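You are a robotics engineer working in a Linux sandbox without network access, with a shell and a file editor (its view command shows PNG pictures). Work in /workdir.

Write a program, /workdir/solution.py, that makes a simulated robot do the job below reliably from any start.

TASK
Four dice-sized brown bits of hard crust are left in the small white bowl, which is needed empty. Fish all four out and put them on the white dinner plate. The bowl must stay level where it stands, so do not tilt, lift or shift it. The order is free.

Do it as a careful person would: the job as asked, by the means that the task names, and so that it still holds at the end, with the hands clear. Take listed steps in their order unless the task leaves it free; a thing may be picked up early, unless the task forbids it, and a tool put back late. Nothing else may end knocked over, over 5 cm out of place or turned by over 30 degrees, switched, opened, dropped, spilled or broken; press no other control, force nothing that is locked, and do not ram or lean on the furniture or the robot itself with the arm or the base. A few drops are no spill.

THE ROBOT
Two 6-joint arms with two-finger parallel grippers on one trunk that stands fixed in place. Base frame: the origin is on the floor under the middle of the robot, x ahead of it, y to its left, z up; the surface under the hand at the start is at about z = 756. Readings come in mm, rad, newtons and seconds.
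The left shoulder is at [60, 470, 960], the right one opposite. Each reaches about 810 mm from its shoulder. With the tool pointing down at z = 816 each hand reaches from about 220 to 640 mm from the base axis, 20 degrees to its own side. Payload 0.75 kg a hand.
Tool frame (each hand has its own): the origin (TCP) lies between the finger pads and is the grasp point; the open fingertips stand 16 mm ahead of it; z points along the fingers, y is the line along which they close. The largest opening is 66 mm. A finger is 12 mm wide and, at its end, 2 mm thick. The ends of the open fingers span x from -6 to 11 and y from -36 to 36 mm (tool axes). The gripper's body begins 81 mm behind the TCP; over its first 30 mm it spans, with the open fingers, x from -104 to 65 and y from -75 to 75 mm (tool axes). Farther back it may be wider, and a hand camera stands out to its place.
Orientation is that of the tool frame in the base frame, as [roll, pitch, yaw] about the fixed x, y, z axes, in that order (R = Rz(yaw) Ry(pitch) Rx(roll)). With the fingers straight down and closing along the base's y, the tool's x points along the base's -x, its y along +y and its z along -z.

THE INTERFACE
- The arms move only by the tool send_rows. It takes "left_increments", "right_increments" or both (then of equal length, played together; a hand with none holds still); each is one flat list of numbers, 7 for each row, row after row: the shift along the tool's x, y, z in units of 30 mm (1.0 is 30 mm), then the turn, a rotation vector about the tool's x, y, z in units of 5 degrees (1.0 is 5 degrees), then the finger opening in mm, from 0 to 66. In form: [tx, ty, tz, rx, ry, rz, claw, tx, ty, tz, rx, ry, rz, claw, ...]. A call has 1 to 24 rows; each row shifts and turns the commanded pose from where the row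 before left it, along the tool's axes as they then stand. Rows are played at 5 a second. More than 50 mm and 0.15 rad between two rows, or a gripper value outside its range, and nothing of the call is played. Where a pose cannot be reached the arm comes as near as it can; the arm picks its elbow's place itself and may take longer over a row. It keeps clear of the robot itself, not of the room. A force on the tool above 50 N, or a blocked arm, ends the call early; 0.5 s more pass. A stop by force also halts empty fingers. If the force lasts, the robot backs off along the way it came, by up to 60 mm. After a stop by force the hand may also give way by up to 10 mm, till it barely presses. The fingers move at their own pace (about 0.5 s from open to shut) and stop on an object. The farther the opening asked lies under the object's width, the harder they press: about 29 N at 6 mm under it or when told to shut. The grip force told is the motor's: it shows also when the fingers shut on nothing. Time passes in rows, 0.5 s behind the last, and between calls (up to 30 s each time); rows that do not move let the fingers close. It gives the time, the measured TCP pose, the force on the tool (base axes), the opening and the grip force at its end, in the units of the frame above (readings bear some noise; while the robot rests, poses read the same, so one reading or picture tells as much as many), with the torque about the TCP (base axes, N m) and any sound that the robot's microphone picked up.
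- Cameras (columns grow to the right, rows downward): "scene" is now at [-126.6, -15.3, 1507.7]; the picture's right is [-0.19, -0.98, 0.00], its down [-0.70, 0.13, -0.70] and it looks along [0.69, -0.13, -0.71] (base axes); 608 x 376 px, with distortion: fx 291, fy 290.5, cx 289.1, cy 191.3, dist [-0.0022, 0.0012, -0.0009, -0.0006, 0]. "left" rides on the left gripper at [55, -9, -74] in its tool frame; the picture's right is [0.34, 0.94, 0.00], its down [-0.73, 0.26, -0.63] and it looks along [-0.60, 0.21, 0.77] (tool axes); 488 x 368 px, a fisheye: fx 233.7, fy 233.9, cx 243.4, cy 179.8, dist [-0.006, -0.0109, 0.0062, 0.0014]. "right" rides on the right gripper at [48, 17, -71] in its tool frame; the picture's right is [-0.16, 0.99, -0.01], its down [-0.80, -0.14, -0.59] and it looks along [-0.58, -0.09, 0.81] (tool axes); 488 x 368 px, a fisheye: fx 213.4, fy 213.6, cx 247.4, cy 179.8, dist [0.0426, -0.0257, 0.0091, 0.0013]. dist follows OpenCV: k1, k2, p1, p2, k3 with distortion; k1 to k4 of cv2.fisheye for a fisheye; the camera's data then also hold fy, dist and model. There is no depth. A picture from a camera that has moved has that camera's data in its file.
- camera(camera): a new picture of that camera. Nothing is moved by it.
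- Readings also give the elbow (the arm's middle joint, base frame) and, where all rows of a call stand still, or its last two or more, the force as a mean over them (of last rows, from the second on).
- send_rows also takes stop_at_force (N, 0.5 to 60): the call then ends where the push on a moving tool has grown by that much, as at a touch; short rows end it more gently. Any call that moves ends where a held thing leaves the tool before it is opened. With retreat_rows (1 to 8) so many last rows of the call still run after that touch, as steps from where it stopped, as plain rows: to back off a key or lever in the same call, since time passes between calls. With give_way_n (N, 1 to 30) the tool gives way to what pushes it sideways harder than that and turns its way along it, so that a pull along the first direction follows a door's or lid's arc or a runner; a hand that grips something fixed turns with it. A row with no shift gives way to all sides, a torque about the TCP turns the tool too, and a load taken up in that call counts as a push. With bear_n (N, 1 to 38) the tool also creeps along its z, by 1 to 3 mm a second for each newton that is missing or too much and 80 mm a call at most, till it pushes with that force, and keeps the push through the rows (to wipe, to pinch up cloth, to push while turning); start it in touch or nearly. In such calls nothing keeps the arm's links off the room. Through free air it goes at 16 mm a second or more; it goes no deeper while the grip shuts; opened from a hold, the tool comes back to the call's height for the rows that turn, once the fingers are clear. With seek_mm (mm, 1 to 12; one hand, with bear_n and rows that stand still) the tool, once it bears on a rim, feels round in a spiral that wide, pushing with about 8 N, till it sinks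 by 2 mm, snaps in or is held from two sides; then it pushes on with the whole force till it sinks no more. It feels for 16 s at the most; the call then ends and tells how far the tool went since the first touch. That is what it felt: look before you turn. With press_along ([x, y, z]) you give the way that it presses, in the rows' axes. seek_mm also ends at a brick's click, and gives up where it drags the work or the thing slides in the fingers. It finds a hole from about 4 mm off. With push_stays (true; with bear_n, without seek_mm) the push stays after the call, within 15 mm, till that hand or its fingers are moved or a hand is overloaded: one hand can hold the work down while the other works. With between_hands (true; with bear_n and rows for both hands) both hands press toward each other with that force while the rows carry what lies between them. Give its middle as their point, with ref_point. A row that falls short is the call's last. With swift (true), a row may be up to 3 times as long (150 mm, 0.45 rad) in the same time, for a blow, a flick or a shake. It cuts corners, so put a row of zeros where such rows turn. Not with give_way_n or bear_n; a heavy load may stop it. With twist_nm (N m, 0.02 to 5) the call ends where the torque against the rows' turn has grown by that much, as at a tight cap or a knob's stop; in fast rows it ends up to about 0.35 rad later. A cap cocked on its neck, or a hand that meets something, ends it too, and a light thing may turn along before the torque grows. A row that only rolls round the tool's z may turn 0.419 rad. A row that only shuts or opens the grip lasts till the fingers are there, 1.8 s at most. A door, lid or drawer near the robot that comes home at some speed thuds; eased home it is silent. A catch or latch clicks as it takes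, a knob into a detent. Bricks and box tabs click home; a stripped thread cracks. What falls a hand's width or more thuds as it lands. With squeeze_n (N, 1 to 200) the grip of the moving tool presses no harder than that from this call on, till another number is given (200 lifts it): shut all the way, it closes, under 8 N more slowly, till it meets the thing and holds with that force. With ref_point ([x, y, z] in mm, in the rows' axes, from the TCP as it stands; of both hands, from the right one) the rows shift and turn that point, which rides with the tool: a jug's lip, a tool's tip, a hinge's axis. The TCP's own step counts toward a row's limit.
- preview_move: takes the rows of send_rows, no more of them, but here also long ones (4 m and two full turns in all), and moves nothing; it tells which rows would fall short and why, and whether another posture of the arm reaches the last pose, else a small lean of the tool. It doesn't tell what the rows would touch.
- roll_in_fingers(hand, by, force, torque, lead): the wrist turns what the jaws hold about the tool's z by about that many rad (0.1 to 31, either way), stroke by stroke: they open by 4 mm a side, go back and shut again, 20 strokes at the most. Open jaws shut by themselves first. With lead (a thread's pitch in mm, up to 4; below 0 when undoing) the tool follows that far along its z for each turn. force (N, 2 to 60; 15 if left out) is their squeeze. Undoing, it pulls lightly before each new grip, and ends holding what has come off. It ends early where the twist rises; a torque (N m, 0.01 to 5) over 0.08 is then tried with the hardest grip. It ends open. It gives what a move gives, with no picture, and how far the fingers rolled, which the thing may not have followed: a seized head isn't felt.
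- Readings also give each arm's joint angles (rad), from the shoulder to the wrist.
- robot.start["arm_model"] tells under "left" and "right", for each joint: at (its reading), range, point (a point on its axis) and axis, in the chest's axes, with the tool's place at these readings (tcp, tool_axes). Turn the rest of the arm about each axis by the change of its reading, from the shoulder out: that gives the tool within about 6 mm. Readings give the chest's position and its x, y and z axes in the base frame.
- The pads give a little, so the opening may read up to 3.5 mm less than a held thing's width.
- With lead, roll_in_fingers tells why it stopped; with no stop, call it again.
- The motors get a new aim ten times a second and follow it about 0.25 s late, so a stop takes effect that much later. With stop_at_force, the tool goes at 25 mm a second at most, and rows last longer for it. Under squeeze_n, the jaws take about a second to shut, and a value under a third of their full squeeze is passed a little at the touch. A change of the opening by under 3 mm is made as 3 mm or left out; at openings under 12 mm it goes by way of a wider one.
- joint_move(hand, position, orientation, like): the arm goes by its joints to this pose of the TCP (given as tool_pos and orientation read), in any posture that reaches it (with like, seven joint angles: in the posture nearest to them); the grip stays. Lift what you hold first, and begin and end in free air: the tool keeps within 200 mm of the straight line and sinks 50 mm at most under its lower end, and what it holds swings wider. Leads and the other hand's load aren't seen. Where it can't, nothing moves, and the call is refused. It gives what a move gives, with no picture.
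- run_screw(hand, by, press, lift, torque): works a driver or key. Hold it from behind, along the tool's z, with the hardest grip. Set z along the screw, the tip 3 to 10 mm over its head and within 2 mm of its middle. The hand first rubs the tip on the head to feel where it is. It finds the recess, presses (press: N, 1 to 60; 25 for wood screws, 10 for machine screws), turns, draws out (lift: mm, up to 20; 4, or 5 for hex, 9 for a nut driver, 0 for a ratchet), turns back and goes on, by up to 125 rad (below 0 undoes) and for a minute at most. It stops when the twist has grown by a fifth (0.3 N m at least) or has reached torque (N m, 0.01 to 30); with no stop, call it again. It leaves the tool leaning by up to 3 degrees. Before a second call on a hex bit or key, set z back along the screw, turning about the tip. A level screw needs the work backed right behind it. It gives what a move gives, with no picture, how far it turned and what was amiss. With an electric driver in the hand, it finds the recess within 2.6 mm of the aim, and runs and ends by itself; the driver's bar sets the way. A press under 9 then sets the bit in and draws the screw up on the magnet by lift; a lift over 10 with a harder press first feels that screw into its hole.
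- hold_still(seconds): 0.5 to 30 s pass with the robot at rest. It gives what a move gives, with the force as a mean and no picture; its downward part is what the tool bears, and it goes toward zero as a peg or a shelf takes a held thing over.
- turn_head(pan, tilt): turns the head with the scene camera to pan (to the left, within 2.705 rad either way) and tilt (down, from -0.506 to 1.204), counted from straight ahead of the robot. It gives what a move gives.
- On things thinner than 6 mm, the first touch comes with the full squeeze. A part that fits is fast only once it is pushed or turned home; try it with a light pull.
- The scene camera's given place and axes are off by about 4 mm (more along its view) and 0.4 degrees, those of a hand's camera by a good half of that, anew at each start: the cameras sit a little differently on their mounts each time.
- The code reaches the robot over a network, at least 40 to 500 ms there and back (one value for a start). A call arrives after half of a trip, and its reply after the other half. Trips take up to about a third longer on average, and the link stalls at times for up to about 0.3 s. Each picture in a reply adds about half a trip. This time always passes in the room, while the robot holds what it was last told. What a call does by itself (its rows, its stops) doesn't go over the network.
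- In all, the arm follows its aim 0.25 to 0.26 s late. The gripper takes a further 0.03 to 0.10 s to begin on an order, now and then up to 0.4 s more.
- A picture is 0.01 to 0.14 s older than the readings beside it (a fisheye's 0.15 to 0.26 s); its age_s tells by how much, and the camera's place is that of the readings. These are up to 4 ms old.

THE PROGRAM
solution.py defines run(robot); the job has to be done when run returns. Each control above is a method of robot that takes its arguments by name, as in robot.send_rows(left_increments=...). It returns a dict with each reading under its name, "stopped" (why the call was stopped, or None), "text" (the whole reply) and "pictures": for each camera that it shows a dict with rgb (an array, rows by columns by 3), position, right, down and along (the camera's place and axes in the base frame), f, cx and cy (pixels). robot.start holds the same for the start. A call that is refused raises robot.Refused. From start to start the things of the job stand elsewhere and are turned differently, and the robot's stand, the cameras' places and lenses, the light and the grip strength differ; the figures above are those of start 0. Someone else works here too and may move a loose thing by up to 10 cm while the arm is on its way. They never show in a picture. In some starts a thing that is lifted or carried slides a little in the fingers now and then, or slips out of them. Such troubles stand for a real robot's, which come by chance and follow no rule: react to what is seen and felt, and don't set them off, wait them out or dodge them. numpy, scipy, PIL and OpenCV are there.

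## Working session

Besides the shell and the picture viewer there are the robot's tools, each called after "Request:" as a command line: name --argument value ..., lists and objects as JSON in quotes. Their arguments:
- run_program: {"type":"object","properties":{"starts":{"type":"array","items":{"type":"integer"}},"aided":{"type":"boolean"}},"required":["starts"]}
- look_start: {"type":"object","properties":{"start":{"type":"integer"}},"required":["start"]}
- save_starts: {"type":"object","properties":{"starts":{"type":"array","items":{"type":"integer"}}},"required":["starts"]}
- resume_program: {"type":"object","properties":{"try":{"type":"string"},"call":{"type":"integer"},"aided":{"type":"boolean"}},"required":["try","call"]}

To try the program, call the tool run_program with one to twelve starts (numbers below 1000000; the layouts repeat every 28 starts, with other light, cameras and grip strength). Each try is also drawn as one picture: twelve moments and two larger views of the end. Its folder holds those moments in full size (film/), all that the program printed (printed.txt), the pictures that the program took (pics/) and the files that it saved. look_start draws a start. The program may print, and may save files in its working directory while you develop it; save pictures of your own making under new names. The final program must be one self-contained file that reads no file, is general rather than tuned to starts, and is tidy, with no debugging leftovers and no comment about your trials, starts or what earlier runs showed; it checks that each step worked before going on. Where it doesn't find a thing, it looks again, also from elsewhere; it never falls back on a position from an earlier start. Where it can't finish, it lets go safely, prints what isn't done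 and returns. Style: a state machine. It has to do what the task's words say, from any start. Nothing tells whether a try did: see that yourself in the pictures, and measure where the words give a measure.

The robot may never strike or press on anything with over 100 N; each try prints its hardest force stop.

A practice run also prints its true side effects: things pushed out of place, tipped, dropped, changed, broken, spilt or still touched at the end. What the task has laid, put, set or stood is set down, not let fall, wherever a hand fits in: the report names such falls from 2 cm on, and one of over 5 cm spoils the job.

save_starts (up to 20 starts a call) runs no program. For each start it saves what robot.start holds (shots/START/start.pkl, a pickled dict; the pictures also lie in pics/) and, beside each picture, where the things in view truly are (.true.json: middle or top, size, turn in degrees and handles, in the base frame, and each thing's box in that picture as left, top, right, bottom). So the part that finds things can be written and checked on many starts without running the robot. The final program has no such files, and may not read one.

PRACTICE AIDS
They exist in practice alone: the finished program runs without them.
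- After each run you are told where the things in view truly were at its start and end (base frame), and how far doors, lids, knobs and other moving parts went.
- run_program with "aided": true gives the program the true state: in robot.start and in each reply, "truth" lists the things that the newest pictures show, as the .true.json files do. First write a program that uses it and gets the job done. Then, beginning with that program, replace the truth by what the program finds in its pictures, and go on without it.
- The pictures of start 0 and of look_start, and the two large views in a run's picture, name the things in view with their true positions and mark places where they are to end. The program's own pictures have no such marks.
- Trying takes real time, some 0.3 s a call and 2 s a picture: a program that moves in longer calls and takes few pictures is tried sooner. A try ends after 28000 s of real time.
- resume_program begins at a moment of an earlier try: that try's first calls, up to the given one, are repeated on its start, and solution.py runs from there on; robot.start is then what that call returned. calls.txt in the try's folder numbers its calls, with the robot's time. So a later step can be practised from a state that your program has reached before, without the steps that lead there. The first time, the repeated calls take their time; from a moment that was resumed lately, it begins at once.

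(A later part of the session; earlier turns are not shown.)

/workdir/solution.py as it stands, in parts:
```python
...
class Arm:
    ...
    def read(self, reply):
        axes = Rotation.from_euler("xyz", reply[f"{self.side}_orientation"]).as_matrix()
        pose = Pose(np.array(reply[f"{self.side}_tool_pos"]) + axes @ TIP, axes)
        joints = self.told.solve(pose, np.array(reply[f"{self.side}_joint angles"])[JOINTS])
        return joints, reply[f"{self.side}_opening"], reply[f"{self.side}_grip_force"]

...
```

```bash
cd /workdir && cat src/f_job.py; cat dev.py; cat drop.py; cat gg.sh
```

```text
# ---------------------------------------------------------------- the state machine

class State(Enum):
    LOCATE = auto()
    SURVEY = auto()
    CHECK_BOWL = auto()
    APPROACH = auto()
    ALIGN = auto()
    RAKE = auto()
    DESCEND = auto()
    GRASP = auto()
    LIFT = auto()
    CARRY = auto()
    SET_DOWN = auto()
    CHECK_PLATE = auto()
    SEARCH = auto()
    RECOVER = auto()
    GIVE_UP = auto()
    WITHDRAW = auto()
    DONE = auto()


class Job:
    """Each state is the method of that name; it checks its own outcome and returns the next state."""
    MOST_VISITS = 30

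    def __init__(self, robot):
        self.robot = robot
        self.arms = [Arm(robot, side) for side in ("left", "right")]
        self.scenes = [View(robot.start["pictures"]["scene"])]
        self.bowl, self.plate = ROUGH_BOWL, ROUGH_PLATE
        self.planner = self.plan = self.close_up = self.spot = None
        self.in_bowl, self.on_plate, self.laid, self.slips, self.floors = [], [], [], [], []
        self.vain_searches = 0
        self.visits = Counter()

    def run(self):
        state = State.LOCATE
        while state is not State.DONE:
            self.visits[state] += 1
            if self.visits[state] > self.MOST_VISITS:
                state = State.GIVE_UP
            try:
                state = getattr(self, state.name.lower())()
            except Interrupted as trouble:
                print(f"{state.name} was interrupted: {trouble}")
                state = {State.GIVE_UP: State.WITHDRAW, State.WITHDRAW: State.DONE}.get(state, State.RECOVER)

    # ------------------------------------------------------------ helpers

    @property
    def table(self):
        return self.bowl.floor - BASE

    @property
    def low(self):
        """The height at which the fingertips pass just over the bowl."""
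        return self.bowl.rim + 22

    @property
    def high(self):
        """The height from which the hand camera takes in a whole dish."""
        return self.table + 175

    def ceiling(self, xy):
        """A bit is carried as low as the rims allow."""
        return np.interp(length(xy - self.bowl.xy) - self.bowl.radius, [28, 55], [self.low, self.plate.rim + 22])

    def scene(self):
        self.scenes.append(View(self.robot.camera(camera="scene")["pictures"]["scene"]))
        return self.scenes[-1]

    def sight_dishes(self, view):
        """Finds both dishes in a picture of the scene camera."""
        centres = disc(np.zeros(2), 1300, 7.0)
        reach = np.min([length(centres - arm.model.shoulder[:2]) for arm in self.arms], axis=0)
        centres = centres[(reach < 780) & (centres[:, 0] > 150) & view.shows(view.project(at_height(centres, TABLE)))]
        bowl = find_dish(view, ROUGH_BOWL, centres, 0.14)
        plate = bowl and find_dish(view, ROUGH_PLATE, centres[length(centres - bowl.xy) > 140], 0.12)
        if plate:
            self.bowl, self.plate = replace(bowl, side=0.0), plate
        return bool(plate)

    def track(self, dish, view, resize=False):
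        """Finds a dish again in a picture of the hand camera, also where it was moved."""
        found = find_dish(view, dish, disc(dish.xy, 130, 6.0), 0.2 if resize else 0.13)
        if found:
            dish.xy, dish.radius = found.xy, found.radius if resize else dish.radius
        return bool(found)

    def bits_round(self, view, xy, floor):
        """The bits in the bowl, or on the table round a place outside it; the nearest comes first."""
        bits = bits_in(view, self.bowl, floor) if self.bowl.holds(xy) else self.strays(view, xy, 50, floor)
        return sorted(bits, key=lambda bit: length(bit.xy - xy))

    def strays(self, view, xy, radius, table):
        bits = bits_on_table(view, xy, radius, table, [self.bowl, self.plate])
        return [bit for bit in bits if self.planner.clutter.beside(bit.points).mean() > 12]

    def follow_bit(self, floor):
        """Shifts the plan to where the close-up shows its bit on a floor of that height; False if it is gone."""
        plan = self.plan
        bits = self.bits_round(self.close_up, plan.bit.xy, floor)
        if not bits or length(bits[0].xy - plan.bit.xy) > 7:
            return False
        plan.pose.tip += at_height(bits[0].xy - plan.bit.xy, floor - plan.floor)
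        plan.bit, plan.floor = replace(bits[0], attempts=plan.bit.attempts), floor
        return True

    def park(self, arm):
        side = np.sign(arm.model.shoulder[1])
        arm.rise(TABLE + TALL + 20)
        arm.move(arm.model.upright(arm.model.shoulder[:2] + [230, -120 * side], TABLE + TALL + 25, -0.4 * side))

    def travel(self, goal, lowest):
        for pose in self.planner.route(goal, lowest):
            self.arm.move(pose, 150, rest=int(pose is goal))

    def look_at(self, xy, swing=0.0):
        """A picture of that place from high above, after turning the hand by swing."""
        arm, heading = self.arm, self.arm.pose.heading + swing
        if not arm.holding:
            arm.claw = WIDE_OPEN
        self.travel(arm.model.upright(xy + 5 * unit(heading), self.high, heading, self.high - self.table), self.low)
        return arm.look()

    def feel_floor(self, pose):
        """Comes down to a pose that should rest on a floor; gives how much higher it does."""
        self.arm.move(pose.at(pose.z + (9 if len(self.floors) > 1 else 13)), 35, free=False)
        self.arm.creep_down(pose)
        return self.arm.pose.z - pose.z

    def touch_down(self):
        """Sets the fingertips on the floor as planned; the height felt also tells better where the bit is."""
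        floor = self.plan.floor + self.feel_floor(self.plan.pose)
        if self.bowl.holds(self.plan.bit.xy):
            self.note_floor(floor)
        self.follow_bit(floor)

    def holds_well(self):
        """Whether the bit is held neither by a thin edge nor too hard; less is asked after failed attempts."""
        arm, failures = self.arm, sum(plan.slipped for plan in self.plan.bit.attempts)
        return (arm.holding and arm.opening > arm.claw + 3 - 0.6 * failures
                and arm.grip_force < HARD_GRIP + 3 * failures)

    def lay(self, pose):
        """Lowers the held bit till it touches, lets go and rises."""
        arm = self.arm
        self.feel_floor(pose.at(pose.z + 3))
        arm.grip(arm.opening + 8)
        arm.lift_off(1)
        arm.rise(self.low, 60)

    def put_back(self):
        """Returns a held bit to the bowl."""
        if self.arm.holding:
            self.track(self.bowl, self.look_at(self.bowl.xy))
            spot = self.planner.placing(self.bowl, [])
            if spot:
                self.travel(self.arm.model.within_reach(spot.at(self.low)), self.low)
                self.lay(spot)

    def calibrate(self, shots):
        """Finds the hand's tilt and the bowl's rim on which shots from different heights agree."""
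        arm, bowl = self.arm, self.bowl

        def misses(change, zero, sights):
            arm.model.zero = zero.copy()
            arm.model.correct(shots[1].joints, change[:2] / 100)
            cameras = [arm.camera(shot) for shot in shots]
            rims = [meet_level(eye, rays @ axes.T, bowl.rim + change[4]) for (eye, axes), rays in zip(cameras, sights)]
            return length(np.concatenate(rims) - bowl.xy - change[2:4]) - bowl.radius - change[5]

        for _ in range(3):
            views = [arm.develop(shot) for shot in shots]
            found = [find_dish(view, bowl, disc(bowl.xy, 50, 5.0), 0.2) for view in views]
            if not all(found):
                return False
            sights = [(at_height(rim_edges(view, dish, 5)[0], dish.rim) - view.position) @ view.axes
                      for view, dish in zip(views, found)]
            given, bounds = (arm.model.zero, sights), np.array([9, 9, 80, 80, 30, 15])
            change = least_squares(misses, np.zeros(6), bounds=(-bounds, bounds), loss="soft_l1", args=given).x
            error = np.percentile(np.abs(misses(change, *given)), 70)
            bowl.xy, bowl.rim, bowl.radius = bowl.xy + change[2:4], bowl.rim + change[4], bowl.radius + change[5]
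        table = bowl.rim - BOWL_SHAPE * bowl.radius
        plausible = abs(table - TABLE) < 35 and np.abs(arm.model.zero - arm.told.zero).max() < 0.3
        return plausible and error < 0.7 + 0.7 * self.visits[State.SURVEY]

    def note_floor(self, z):
        self.floors.append(z)
        self.bowl.floor = self.plate.floor = np.median(self.floors)
        self.plate.rim = self.table + PLATE_HEIGHT

    # ------------------------------------------------------------ states

    def locate(self):
        self.put_back()
        self.planner = self.plan = None
        if self.sight_dishes(self.scene()):
            return State.SURVEY
        for arm in self.arms:
            self.park(arm)
        pan, tilt = self.robot.start["head pan, tilt"]
        for direction in (pan, 0.0, 0.8, -0.8):
            self.robot.turn_head(pan=direction, tilt=tilt)
            if self.sight_dishes(self.scene()):
                return State.SURVEY
        return State.GIVE_UP

    def survey(self):
        arm, idle = sorted(self.arms, key=lambda arm: length(arm.model.shoulder[:2] - self.plate.xy))
        self.arm, top = arm, TABLE + TALL + 10
        self.park(idle)
        self.scene()
        arm.grip(0, gently=False)
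        arm.rise(top)
        arm.move(arm.model.upright(self.bowl.xy, top, arm.model.outward(self.bowl.xy)), rest=1)
        self.scene()
        shots = [arm.shoot()]
        if not self.track(self.bowl, arm.develop(shots[0]), resize=True):
            return State.LOCATE
        arm.grip(WIDE_OPEN, gently=False)
        over = Pose(at_height(self.bowl.xy - 12 * unit(arm.pose.heading) - 70 * arm.pose.lean, top), arm.pose.axes)
        for height in (22, 100):
            arm.move(arm.model.within_reach(over.at(self.low + height)), rest=1)
            self.scene()
            shots.append(arm.shoot())
        if not self.calibrate(shots):
            arm.model.zero = arm.told.zero.copy()
            return State.LOCATE
        self.floors = []
        self.note_floor(self.bowl.rim - BOWL_SHAPE * self.bowl.radius + BASE)
        self.planner = Planner(arm, self.bowl, self.plate, Clutter(self.scenes, self.bowl, self.plate, self.table))
        return State.CHECK_BOWL

    def check_bowl(self):
        view = self.look_at(self.bowl.xy)
        if not self.track(self.bowl, view):
            return State.LOCATE
        if length(self.bowl.xy - self.arm.pose.xy) > 50 + self.arm.model.hand_length * length(self.arm.pose.lean):
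            return State.CHECK_BOWL
        self.in_bowl = recognise(bits_in(view, self.bowl, self.bowl.floor), self.in_bowl)
        if not self.in_bowl:
            return State.CHECK_PLATE
        self.plan = self.planner.best_plan(self.in_bowl, self.bowl.floor)
        return State.APPROACH if self.plan else State.SEARCH

    def approach(self):
        plan, before = self.plan, self.bowl.xy
        inside = self.bowl.holds(plan.bit.xy)
        self.travel(self.arm.model.within_reach(plan.pose.at(self.low)), self.arm.pose.z - 30)
        view = self.arm.look()
        if inside and (not self.track(self.bowl, view) or length(self.bowl.xy - before) > 25):
            return State.CHECK_BOWL
        expected = plan.bit.xy + self.bowl.xy - before
        bits = self.bits_round(view, expected, plan.floor)
        if not bits or length(bits[0].xy - expected) > 18:
            return State.CHECK_BOWL
        bits[0].attempts = plan.bit.attempts
        closer = self.planner.plan(bits[0], bits[1:], plan.floor, stay=True)
        if closer and closer.cost < plan.cost + 5:
            self.plan = closer
            return State.ALIGN
        self.plan = self.planner.plan(bits[0], bits[1:], plan.floor)
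        return State.APPROACH if self.plan else State.CHECK_BOWL

    def align(self):
        arm, plan = self.arm, self.plan
        arm.grip(plan.opening, gently=False)
        arm.move(arm.model.within_reach(plan.pose.at(self.low - 10)), 50)
        arm.move(plan.pose.at(plan.pose.z + 26), 50, rest=1)
        self.close_up = arm.look()
        if not self.follow_bit(plan.floor) and self.bowl.holds(plan.bit.xy):
            return State.RECOVER
        return State.DESCEND if plan.stroke is None else State.RAKE

    def rake(self):
        """Draws a bit that lies badly toward the middle of the bowl; the next look tells how far it went."""
        self.plan.bit.attempts.append(self.plan)
        self.touch_down()
        self.arm.lift_off(1.3)
        self.arm.skim(self.plan.stroke)
        self.arm.rise(self.low, 60)
        return State.CHECK_BOWL

    def descend(self):
        """Feels the floor, narrows the fingers just over it, so as not to drag the bowl, and touches again."""
        arm, plan = self.arm, self.plan
        self.touch_down()
        floor = arm.pose.z
        for xy in (plan.pose.xy, None, None):
            if arm.pose.z < floor + 0.7:
                arm.lift_off(0.9)
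                arm.nudge(0, 0, xy)
        for spare in (0, 4):
            arm.grip(plan.snug + spare)
            arm.creep_down(arm.pose.at(floor), felt=True)
            if arm.pose.z < floor + 1.2:
                break
        return State.GRASP

    def grasp(self):
        self.arm.grip(self.plan.pinch)
        return State.LIFT if self.holds_well() else State.RECOVER

    def lift(self):
        """Tries the hold close over the floor, and draws the bit away from the wall before raising it."""
        arm, plan = self.arm, self.plan
        arm.lift_off(2.5)
        if not self.holds_well():
            return State.RECOVER
        if self.bowl.holds(plan.bit.xy):
            arm.move(arm.pose.at(plan.pose.z + 10), 25, free=False)
            middle = arm.model.upright(self.bowl.xy, plan.pose.z + 15, arm.pose.heading)
            if self.planner.headroom(middle) > 25:
                arm.move(arm.pose.toward(middle, 0.7), 25, free=False)
        if not self.holds_well():
            return State.RECOVER
        arm.rise(self.low, 50)
        return State.CARRY if arm.holding else State.RECOVER

    def carry(self):
        arm, before = self.arm, self.plate.xy
        self.spot = self.planner.placing(self.plate, [before + place for place in self.on_plate + self.laid])
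        if self.spot is None:
            return State.LOCATE
        way = self.planner.route(arm.model.within_reach(self.spot.at(self.low)), self.low)
        level = max(pose.z for pose in [arm.pose, *way]) < self.low + 12 and self.bowl.holds(arm.pose.xy)
        for pose in way:
            arm.move(pose, 110, rest=1, ceiling=self.ceiling if level else None)
        if not arm.holding:
            return State.RECOVER
        if not self.track(self.plate, arm.look()) or length(self.plate.xy - before) > 25:
            return State.CHECK_PLATE
        self.spot.tip[:2] += self.plate.xy - before
        return State.SET_DOWN

    def set_down(self):
        arm, spot = self.arm, self.spot
        spot = arm.model.within_reach(spot.at(spot.z + 28)).at(spot.z)
        arm.move(spot.at(spot.z + 28), 60, rest=1)
        if has_moved(arm.look(), self.plate):
            return State.CHECK_PLATE
        self.laid.append(spot.xy - self.plate.xy)
        self.lay(spot)
        return State.CHECK_PLATE

    def check_plate(self):
        view = self.look_at(self.plate.xy)
        if not self.track(self.plate, view):
            return State.LOCATE
        self.on_plate = [bit.xy - self.plate.xy for bit in bits_in(view, self.plate, self.plate.floor)]
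        if self.arm.holding:
            return State.CARRY
        if self.in_bowl:
            return State.CHECK_BOWL
        return State.WITHDRAW if len(self.on_plate) >= BITS else State.SEARCH

    def search(self):
        """Looks over the table for a bit that fell, each time from another side; then at the dishes again."""
        if self.vain_searches == 6:
            return State.GIVE_UP
        for index, xy in enumerate([*self.slips, (self.bowl.xy + self.plate.xy) / 2]):
            view = self.look_at(xy, 0.0 if index else 1.7)
            self.plan = self.planner.best_plan(self.strays(view, xy, 140, self.table), self.table)
            if self.plan:
                return State.APPROACH
        self.vain_searches += 1
        return State.CHECK_BOWL

    def recover(self):
        """Lets go of what is still near the floor, and takes the hand up clear of the dishes."""
        arm = self.arm
        if self.plan:
            self.plan.slipped = arm.pinching
            self.plan.bit.attempts.append(self.plan)
            if arm.pinching and arm.pose.z < self.plan.floor + 18:
                arm.grip(self.plan.snug + 2.5)
            elif arm.pinching and not arm.holding:
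                self.slips.append(arm.pose.xy)
        arm.rise(max(arm.pose.z + 10, self.low), 60)
        if not self.planner:
            return State.LOCATE
        return State.CARRY if arm.holding else State.CHECK_BOWL

    def give_up(self):
        print(f"Not done: {len(self.on_plate)} of the {BITS} bits were last seen on the plate, "
              f"{len(self.in_bowl)} in the bowl." if self.planner else "Not done: the dishes were not found.")
        self.put_back()
        return State.WITHDRAW

    def withdraw(self):
        self.arm.rise(self.high)
        return State.DONE


def run(robot):
    Job(robot).run()


# ---- development wrapper
import pickle, time
from copy import deepcopy
np.set_printoptions(suppress=True,linewidth=250,precision=1)
class Spy:
    def __init__(s,robot): s.r=robot; s.start=robot.start; s.Refused=robot.Refused; s.last=robot.start; s.LOG=[]; s.J=[]; s.state='-'; s.f=open('trace.txt','w'); s.job=None
    def say(s,*a): print('%6.1f'%s.last['clock'],*a,file=s.f,flush=True)
    def __getattr__(s,n): return getattr(s.r,n)
    def send_rows(s,**k):
        s.last=s.r.send_rows(**k); r=s.last
        extra={k:v for k,v in r.items() if 'sound' in k or 'heard' in k or 'micro' in k}
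        if r['stopped'] or extra: s.say('   !!',r['stopped'],extra)
        return r
    def camera(s,camera):
        r=s.r.camera(camera=camera); j=s.job; a=j.arm
        s.LOG.append(dict(tag=s.state,cam=camera,h=a.side,pic=r['pictures'][camera],truth=r.get('truth'),r=s.last,zero=a.model.zero.copy(),shift=a.camera_shift.copy(),bowl=j.bowl and deepcopy(vars(j.bowl)),plate=j.plate and deepcopy(vars(j.plate))))
        s.say('   pic',len(s.LOG)-1,camera); return r
def run(robot):
    spy=Spy(robot)
    def wrapm(cls,name,after):
        f=getattr(cls,name)
        def g(self,*a,**k):
            out=f(self,*a,**k); after(self,out,*a,**k); return out
        setattr(cls,name,g)
    def P(p): return f'{p.tip} h{np.degrees(p.heading):.0f} l{np.degrees(unit(p.heading+np.array([0,np.pi/2]))@p.lean)}'
    for st in State:
        if hasattr(Job,st.name.lower()):
            def mk(f,st):
                def g(self): spy.state=st.name; spy.say(st.name); return f(self)
                return g
            setattr(Job,st.name.lower(),mk(getattr(Job,st.name.lower()),st))
    wrapm(Arm,'move',lambda s,o,g,*a,**k: spy.say('   move',P(g),'err',s.pose.tip-g.tip,'F',spy.last[s.side+'_force'],'o',s.opening))
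    def pl(s,o,aims,rest=0,**k):
        import sys
        n=sys._getframe(2).f_code.co_name
        if n=='nudge': n=sys._getframe(3).f_code.co_name
        spy.J.append((s.side,n,s.aim.copy(),s.joints.copy(),len(aims),rest))
        T=spy.last.get('truth') or []; C=[t for t in T if 'crumb' in t['name']]; c=min(C,key=lambda t:length(s.pose.tip-t['centre']),default=None)
        if n!='follow' and (len(aims) or rest): spy.say('     ',n,s.pose.tip,spy.last[s.side+'_force'],c and (np.int32(c['centre']).tolist(),c['yaw'],c['tilt'],int(c['size'][0])),[t['centre'][:2] for t in T if t['name']=='small bowl'],'o',s.opening,spy.last[s.side+'_grip_force'])
    wrapm(Arm,'play',pl)
    wrapm(Job,'calibrate',lambda s,o,*a: spy.say('   calib',o,np.degrees(s.arm.told.zero-s.arm.model.zero),s.arm.camera_shift,s.bowl.xy,'R %.1f rim %.1f err %.2f'%(s.bowl.radius,s.bowl.rim,getattr(s,'error',-1))))
    wrapm(Job,'feel_floor',lambda s,o,*a,**k: spy.say('   felt',o and round(o,1)))
    wrapm(Planner,'plan',lambda s,g,b,*a,**k: spy.say('   plan',b.xy,g and f'{P(g.pose)} o{g.opening:.0f} a{np.degrees(abs(wrap(2*(g.pose.heading-b.direction)))/2):.0f} room {s.room(g.pose,g.opening):.1f} head {s.headroom(g.pose):.0f} ${g.cost:.1f}'))
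    def tt(n): return [t for t in (spy.last.get('truth') or []) if n in t['name']]
    S={}
    def B(): return next((np.array(t['centre'][:2]) for t in tt('small bowl')),None)
    def note(m):
        if 'm' in S:
            b=B()
            if b is not None and S['b'] is not None and length(b-S['b'])>0: m+='(%.0f)'%length(b-S['b'])
            S['m']+=m; S['b']=b if b is not None else S['b']
    def crumb(p): return min(tt('crumb'),key=lambda t:length(p.tip-t['centre']),default=None)
    def ff(s,o,p):
        a=s.arm; e=unit(p.heading+np.array([0,np.pi/2]))@(a.pose.xy-p.xy); note(f" f{o:+.0f} e{e[0]:.0f},{e[1]:.0f}")
    wrapm(Job,'feel_floor',ff)
    def dz(s): return f"{s.pose.z-S.get('z',0):+.1f}"
    def gp(s,o,opening,*a,**k):
        import sys
        c=crumb(s.pose)
        note(f" >{dz(s)} o{s.opening}"+(f" g{s.grip_force:.0f}" if s.grip_force>.6 else '')+(f" t{c['tilt']}" if c and c['tilt']>2 else ''))
    wrapm(Arm,'grip',gp)
    wrapm(Arm,'lift_off',lambda s,o,h: note(f" ^{dz(s)}"+(f" o{s.opening} g{s.grip_force:.0f}" if s.pinching else '')))
    def nd(s,o,*a):
        import sys
        if sys._getframe(2).f_code.co_name=='skim': note(f" {s.pose.z-S['z']:.0f}")
    wrapm(Arm,'nudge',nd)
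    wrapm(Arm,'skim',lambda s,o,k: crumb(s.pose) and B() is not None and note(f" z{dz(s)} F{spy.last[s.side+'_force'][2]:.0f} r{length(crumb(s.pose)['centre'][:2]-B()):.0f}"))
    def cd(s,o,*a,**k):
        if 'z' in S: note(f" v{dz(s)}")
        if 'm' in S: S['z']=s.pose.z
    wrapm(Arm,'creep_down',cd)
    def flush(out):
        if 'm' in S: note(f" ={spy.job.arm.opening}"); spy.say(S['m'],{State.CARRY:'ok',State.CHECK_BOWL:'raked'}.get(out,'FAIL'),'B%.0f'%length(S['b']-S['b0']) if S['b0'] is not None else ''); S.clear()
    od,og=Job.descend,Job.grasp
    ork=Job.rake
    def d2(self):
        p=self.plan.pose; c=crumb(p); l=np.degrees(unit(p.heading+np.array([0,np.pi/2]))@p.lean); out=None
        m=f"G {spy.last['clock']:.0f}s l{l[0]:.0f},{l[1]:.0f} w{self.plan.width:.0f}/{self.plan.opening:.0f} R{self.planner.room(p,self.plan.opening):.0f}"
        if c: m+=f" c{int(c['size'][0])}x{int(c['size'][1])} a{np.degrees(wrap(2*(p.heading-np.radians(c['yaw'])))/2):.0f}"
        m+=f" r{length(self.plan.bit.xy-self.bowl.xy):.0f} ${self.plan.cost:.0f}"
        S.update(m=m,b=B(),b0=B())
        try: out=(od if self.plan.stroke is None else ork)(self); return out
        finally:
            if out is not State.GRASP: flush(out)
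    def mk2(f):
        def g(self):
            out=None
            try: out=f(self); return out
            finally:
                if out is not State.LIFT: flush(out)
        return g
    Job.rake=d2
    Job.descend,Job.grasp,Job.lift=d2,mk2(og),mk2(Job.lift)
    G=globals(); fd,fb=find_dish,find_bits
    def fd2(v,d,*a,**k):
        o=fd(v,d,*a,**k); spy.say('   dish',o and f'{o.xy} R{o.radius:.1f} q{o.quality:.2f}'); return o
    def fb2(*a,**k):
        o=fb(*a,**k); spy.say('   bits',*[f'{b.xy}:{len(b.points)//4}' for b in o]); return o
    G['find_dish'],G['find_bits']=fd2,fb2
    try:
        spy.job=Job(spy); spy.job.run()
        bb=[t['centre'][:2] for l in spy.LOG for t in l['truth'] or [] if t['name']=='small bowl']
        print(' '.join(f'{k.name[:4]}{v}' for k,v in spy.job.visits.items() if k.name in('LOCATE','APPROACH','RAKE','GRASP','SET_DOWN','SEARCH')),'bowl %.0f'%length(np.subtract(bb[-1],bb[0])) if bb else '')
    finally:
        pickle.dump(dict(start=robot.start,log=spy.LOG,J=spy.J),open('log.pkl','wb'))

_carry=Job.carry; _n=[0]; _rng=np.random.default_rng()
def carry(s):
    if _n[0]>=DROPS or not s.bowl.holds(s.plan.bit.xy): return _carry(s)
    a=s.arm; d=unit(bearing(s.plate.xy-s.bowl.xy)+ANGLES[_n[0]]); _n[0]+=1
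    xy=s.bowl.xy+d*(s.bowl.radius+GAPS[_n[0]-1])
    a.move(a.model.upright(xy,s.low,a.pose.heading),110,ceiling=s.ceiling)
    a.grip(26); a.grip(SIDE_PINCH)
    return State.RECOVER
Job.carry=carry
#!/bin/bash
./gs.sh $1 | sed -E 's/ f[+-][0-9]+ e[-0-9,]+//; s/ \^[-+][0-9.]+//g; s/ >[-+][0-9.]+//g; s/\([0-2]\)//g; s/ R[0-9]+//' | cut -c1-150
```

```bash
cd /workdir && ls runs/041_start1; grep -n -i -B12 -A12 "force\|stop" runs/041_start1/trace.txt | head -80; cat runs/041_start1/printed.txt | tail -20
```

```text
calls.txt
film
film.png
log.pkl
pics
printed.txt
solution.py
trace.txt
509- 390.8    move [444.1 593.5 775.3] h176 l[24.8  3.3] err [0.9 1.  0.8] F [10.3, 2.4, -11.5] o 9.4
510- 392.8    move [413.  587.9 779.1] h176 l[7.6 1.1] err [-0.5  0.5 -0. ] F [-13.3, -3.4, 1.9] o 9.4
511- 394.6    move [412.6 588.4 833.7] h175 l[7.4 1.3] err [0.3 0.  0.1] F [-2.3, -0.2, -10.7] o 9.4
512- 394.6 G 371s l26,3 w12/22 R3 c17x11 a-36 r45 $62 f+1 e5,-0 ^+3.0 >+2.4 o14.8 v+0.2 >-0.4 o9.4 g5(2) ^+2.2 o9.4 g4 =9.4 ok B2
513- 394.6 CARRY
514- 397.8    move [564.6 780.8 833.7] h135 l[0.7 2.8] err [ -2.6   0.  -35.1] F [-29.0, -16.6, 0.6] o 9.4
515- 397.8    pic 50 left
516- 397.8    dish [533.7 777.5] R88.7 q1.00
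517- 397.8 SET_DOWN
518- 399.0    move [563.7 777.5 789.8] h135 l[0.4 1.5] err [-1.  -1.2 -3.7] F [-29.3, -16.4, 1.5] o 9.4
519- 399.0    pic 51 left
520- 400.3    move [563.7 777.5 773.8] h135 l[0.4 1.5] err [-0.6  0.2 -4. ] F [9.5, 6.3, 6.4] o 9.4
521: 401.1    !! stopped in row 1 (left hand): the force on the tool passed its limit at 50 N (the readings are from after the stop); the commanded pose is now the measured one {}
522- 401.1 RECOVER
523- 402.0       grip [562.2 776.6 764.5] [27.5, 15.7, 0.3] ([549, 751, 768], 62.0, 0, 20) [[403.0, 584.0]] o 16.6 0.0
524- 403.8    move [562.2 776.6 833.7] h135 l[0.4 1.8] err [ 1.7  2.4 11.7] F [2.0, 1.4, -8.5] o 16.6
525- 403.8 CHECK_BOWL
526- 406.6    move [395.8 588.6 932.3] h135 l[0. 0.] err [-0.3 -0.7 -0.2] F [14.4, 6.6, -1.2] o 65.9
527- 406.6    pic 52 left
528- 406.6    dish [402.5 590.1] R68.5 q0.97
529- 406.6    bits
530- 406.6 CHECK_PLATE
531- 409.4    move [528.  779.6 932.3] h136 l[0.2 0.8] err [ 0.5 -0.8 -5.7] F [-28.0, -17.5, -7.2] o 65.9
532- 409.4    pic 53 left
533- 409.4    dish [544.3 782.1] R90.8 q1.00
SET_DOWN was interrupted: stopped in row 1 (left hand): the force on the tool passed its limit at 50 N (the readings are from after the stop); the commanded pose is now the measured one
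LOCA1 APPR11 GRAS6 SET_4 bowl 5
```

```bash
cd /workdir && sed -n 505,545p runs/041_start1/trace.txt | cut -c1-220; cat moved.py; python moved.py 041; grep -h "!!" runs/0[23]*/trace.txt | cut -c1-140 | sort | uniq -c | sort -rn | head -40
```

```text
 388.4       grip [443.  592.5 765.1] [-5.7, -3.2, 6.2] ([447, 586, 766], 32.0, 1, 17) [[403.0, 584.0]] o 9.4 4.6
 388.4 LIFT
 389.1       g [443.  592.5 765.5] [6.3, 0.1, -7.2] ([447, 586, 767], 32.0, 0, 17) [[403.0, 584.0]] o 9.4 3.9
 389.9       g [444.1 593.5 767.7] [9.2, 4.0, -7.6] ([448, 587, 769], 32.0, 0, 17) [[403.0, 584.0]] o 9.4 4.1
 390.8    move [444.1 593.5 775.3] h176 l[24.8  3.3] err [0.9 1.  0.8] F [10.3, 2.4, -11.5] o 9.4
 392.8    move [413.  587.9 779.1] h176 l[7.6 1.1] err [-0.5  0.5 -0. ] F [-13.3, -3.4, 1.9] o 9.4
 394.6    move [412.6 588.4 833.7] h175 l[7.4 1.3] err [0.3 0.  0.1] F [-2.3, -0.2, -10.7] o 9.4
 394.6 G 371s l26,3 w12/22 R3 c17x11 a-36 r45 $62 f+1 e5,-0 ^+3.0 >+2.4 o14.8 v+0.2 >-0.4 o9.4 g5(2) ^+2.2 o9.4 g4 =9.4 ok B2
 394.6 CARRY
 397.8    move [564.6 780.8 833.7] h135 l[0.7 2.8] err [ -2.6   0.  -35.1] F [-29.0, -16.6, 0.6] o 9.4
 397.8    pic 50 left
 397.8    dish [533.7 777.5] R88.7 q1.00
 397.8 SET_DOWN
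 399.0    move [563.7 777.5 789.8] h135 l[0.4 1.5] err [-1.  -1.2 -3.7] F [-29.3, -16.4, 1.5] o 9.4
 399.0    pic 51 left
 400.3    move [563.7 777.5 773.8] h135 l[0.4 1.5] err [-0.6  0.2 -4. ] F [9.5, 6.3, 6.4] o 9.4
 401.1    !! stopped in row 1 (left hand): the force on the tool passed its limit at 50 N (the readings are from after the stop); the commanded pose is now the measured one {}
 401.1 RECOVER
 402.0       grip [562.2 776.6 764.5] [27.5, 15.7, 0.3] ([549, 751, 768], 62.0, 0, 20) [[403.0, 584.0]] o 16.6 0.0
 403.8    move [562.2 776.6 833.7] h135 l[0.4 1.8] err [ 1.7  2.4 11.7] F [2.0, 1.4, -8.5] o 16.6
 403.8 CHECK_BOWL
 406.6    move [395.8 588.6 932.3] h135 l[0. 0.] err [-0.3 -0.7 -0.2] F [14.4, 6.6, -1.2] o 65.9
 406.6    pic 52 left
 406.6    dish [402.5 590.1] R68.5 q0.97
 406.6    bits
 406.6 CHECK_PLATE
 409.4    move [528.  779.6 932.3] h136 l[0.2 0.8] err [ 0.5 -0.8 -5.7] F [-28.0, -17.5, -7.2] o 65.9
 409.4    pic 53 left
 409.4    dish [544.3 782.1] R90.8 q1.00
 409.4    bits [546.8 761.4]:154 [517.7 785.6]:143 [587.  798.2]:105 [553.1 810.9]:160
 409.4 WITHDRAW
 410.5    move [528.4 778.8 932.3] h135 l[0.1 0.9] err [ 0.4  0.5 -2.9] F [31.8, 18.9, 5.1] o 65.9
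from lib import *
import os
for run in [r for r in sorted(os.listdir('runs')) if r[:3] in sys.argv[1:]]:
    seen={}; o=[]
    for i,l in enumerate(log(run)['log']):
        N=[t['name'] for t in l['truth'] or []]
        for t in l['truth'] or []:
            n=t['name']
            if any(k in n for k in('crumb','crumpled','badge blank')) or N.count(n)>1: continue
            if n in seen and length(np.subtract(t['centre'],seen[n][0]))>(5 if n in('small bowl','dinner plate') else 1.5): o.append(f"{n}:{length(np.subtract(t['centre'],seen[n][0])):.0f}@{seen[n][1]}-{i}{l['tag']}")
            seen[n]=t['centre'],i
    if o: print(run,*o[:8])
041_start1 dinner plate:6@27-28CHECK_PLATE small bowl:5@40-41CHECK_BOWL dinner plate:11@51-52CHECK_BOWL
      1  780.1    !! stopped in row 1 (left hand): the held thing left the tool; the commanded pose is now the measured one {}
      1  625.5    !! stopped in row 1 (left hand): the held thing left the tool; the commanded pose is now the measured one {}
      1  603.0    !! stopped in row 24 (left hand): the held thing left the tool; the commanded pose is now the measured one {}
      1  587.9    !! stopped in row 1 (left hand): the held thing left the tool; the commanded pose is now the measured one {}
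      1  552.0    !! stopped in row 1 (left hand): the force on the tool passed its limit at 50 N (the readings are from after the stop); the comman
      1  486.6    !! stopped in row 1 (left hand): the held thing left the tool; the commanded pose is now the measured one {}
      1  480.6    !! stopped in row 1 (left hand): the held thing left the tool; the commanded pose is now the measured one {}
      1  455.0    !! stopped in row 1 (left hand): the held thing left the tool; the commanded pose is now the measured one {}
      1  407.8    !! stopped in row 1 (right hand): the held thing left the tool; the commanded pose is now the measured one {}
      1  397.8    !! stopped in row 1 (left hand): the held thing left the tool; the commanded pose is now the measured one {}
      1  389.8    !! stopped in row 1 (left hand): the held thing left the tool; the commanded pose is now the measured one {}
      1  383.2    !! stopped in row 1 (left hand): the force on the tool passed its limit at 50 N (the readings are from after the stop); the comman
      1  381.8    !! stopped in row 1 (left hand): the held thing left the tool; the commanded pose is now the measured one {}
      1  354.4    !! stopped in row 1 (left hand): the force on the tool passed its limit at 50 N (the readings are from after the stop); the comman
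      1  352.9    !! stopped in row 1 (left hand): the held thing left the tool; the commanded pose is now the measured one {}
      1  344.6    !! stopped in row 2 (left hand): the held thing left the tool; the commanded pose is now the measured one {}
      1  335.9    !! stopped in row 1 (left hand): the held thing left the tool; the commanded pose is now the measured one {}
      1  332.2    !! stopped in row 6 (left hand): the held thing left the tool; the commanded pose is now the measured one {}
      1  331.4    !! stopped in row 8 (left hand): the held thing left the tool; the commanded pose is now the measured one {}
      1  331.0    !! stopped in row 1 (left hand): the held thing left the tool; the commanded pose is now the measured one {}
      1  314.5    !! stopped in row 1 (left hand): the held thing left the tool; the commanded pose is now the measured one {}
      1  296.1    !! stopped in row 1 (left hand): the held thing left the tool; the commanded pose is now the measured one {}
      1  284.7    !! stopped in row 1 (left hand): the held thing left the tool; the commanded pose is now the measured one {}
      1  279.0    !! stopped in row 1 (right hand): the held thing left the tool; the commanded pose is now the measured one {}
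      1  276.0    !! stopped in row 1 (right hand): the held thing left the tool; the commanded pose is now the measured one {}
      1  273.8    !! stopped in row 1 (left hand): the held thing left the tool; the commanded pose is now the measured one {}
      1  260.3    !! stopped in row 1 (right hand): the force on the tool passed its limit at 50 N (the readings are from after the stop); the comma
      1  258.7    !! stopped in row 1 (left hand): the force on the tool passed its limit at 50 N (the readings are from after the stop); the comman
      1  246.7    !! stopped in row 1 (left hand): the held thing left the tool; the commanded pose is now the measured one {}
      1  245.9    !! stopped in row 5 (left hand): the held thing left the tool; the commanded pose is now the measured one {}
      1  232.7    !! stopped in row 4 (left hand): the force on the tool passed its limit at 50 N (the readings are from after the stop); the comman
      1  230.6    !! stopped in row 4 (left hand): the force on the tool passed its limit at 50 N (the readings are from after the stop); the comman
      1  228.3    !! stopped in row 4 (left hand): the force on the tool passed its limit at 50 N (the readings are from after the stop); the comman
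      1  228.3    !! stopped in row 1 (left hand): the held thing left the tool; the commanded pose is now the measured one {}
      1  223.6    !! stopped in row 1 (left hand): the held thing left the tool; the commanded pose is now the measured one {}
      1  221.7    !! stopped in row 2 (left hand): the held thing left the tool; the commanded pose is now the measured one {}
      1  221.3    !! stopped in row 1 (left hand): the force on the tool passed its limit at 50 N (the readings are from after the stop); the comman
      1  214.0    !! stopped in row 1 (left hand): the held thing left the tool; the commanded pose is now the measured one {}
      1  211.2    !! stopped in row 1 (right hand): the force on the tool passed its limit at 50 N (the readings are from after the stop); the comma
      1  185.5    !! stopped in row 6 (left hand): the held thing left the tool; the commanded pose is now the measured one {}
```

```bash
cd /workdir && cat src/*.py dev.py > solution.py && python -c "import ast;ast.parse(open('solution.py').read())" && grep -c RAKE_COST solution.py
```

```text
2
```

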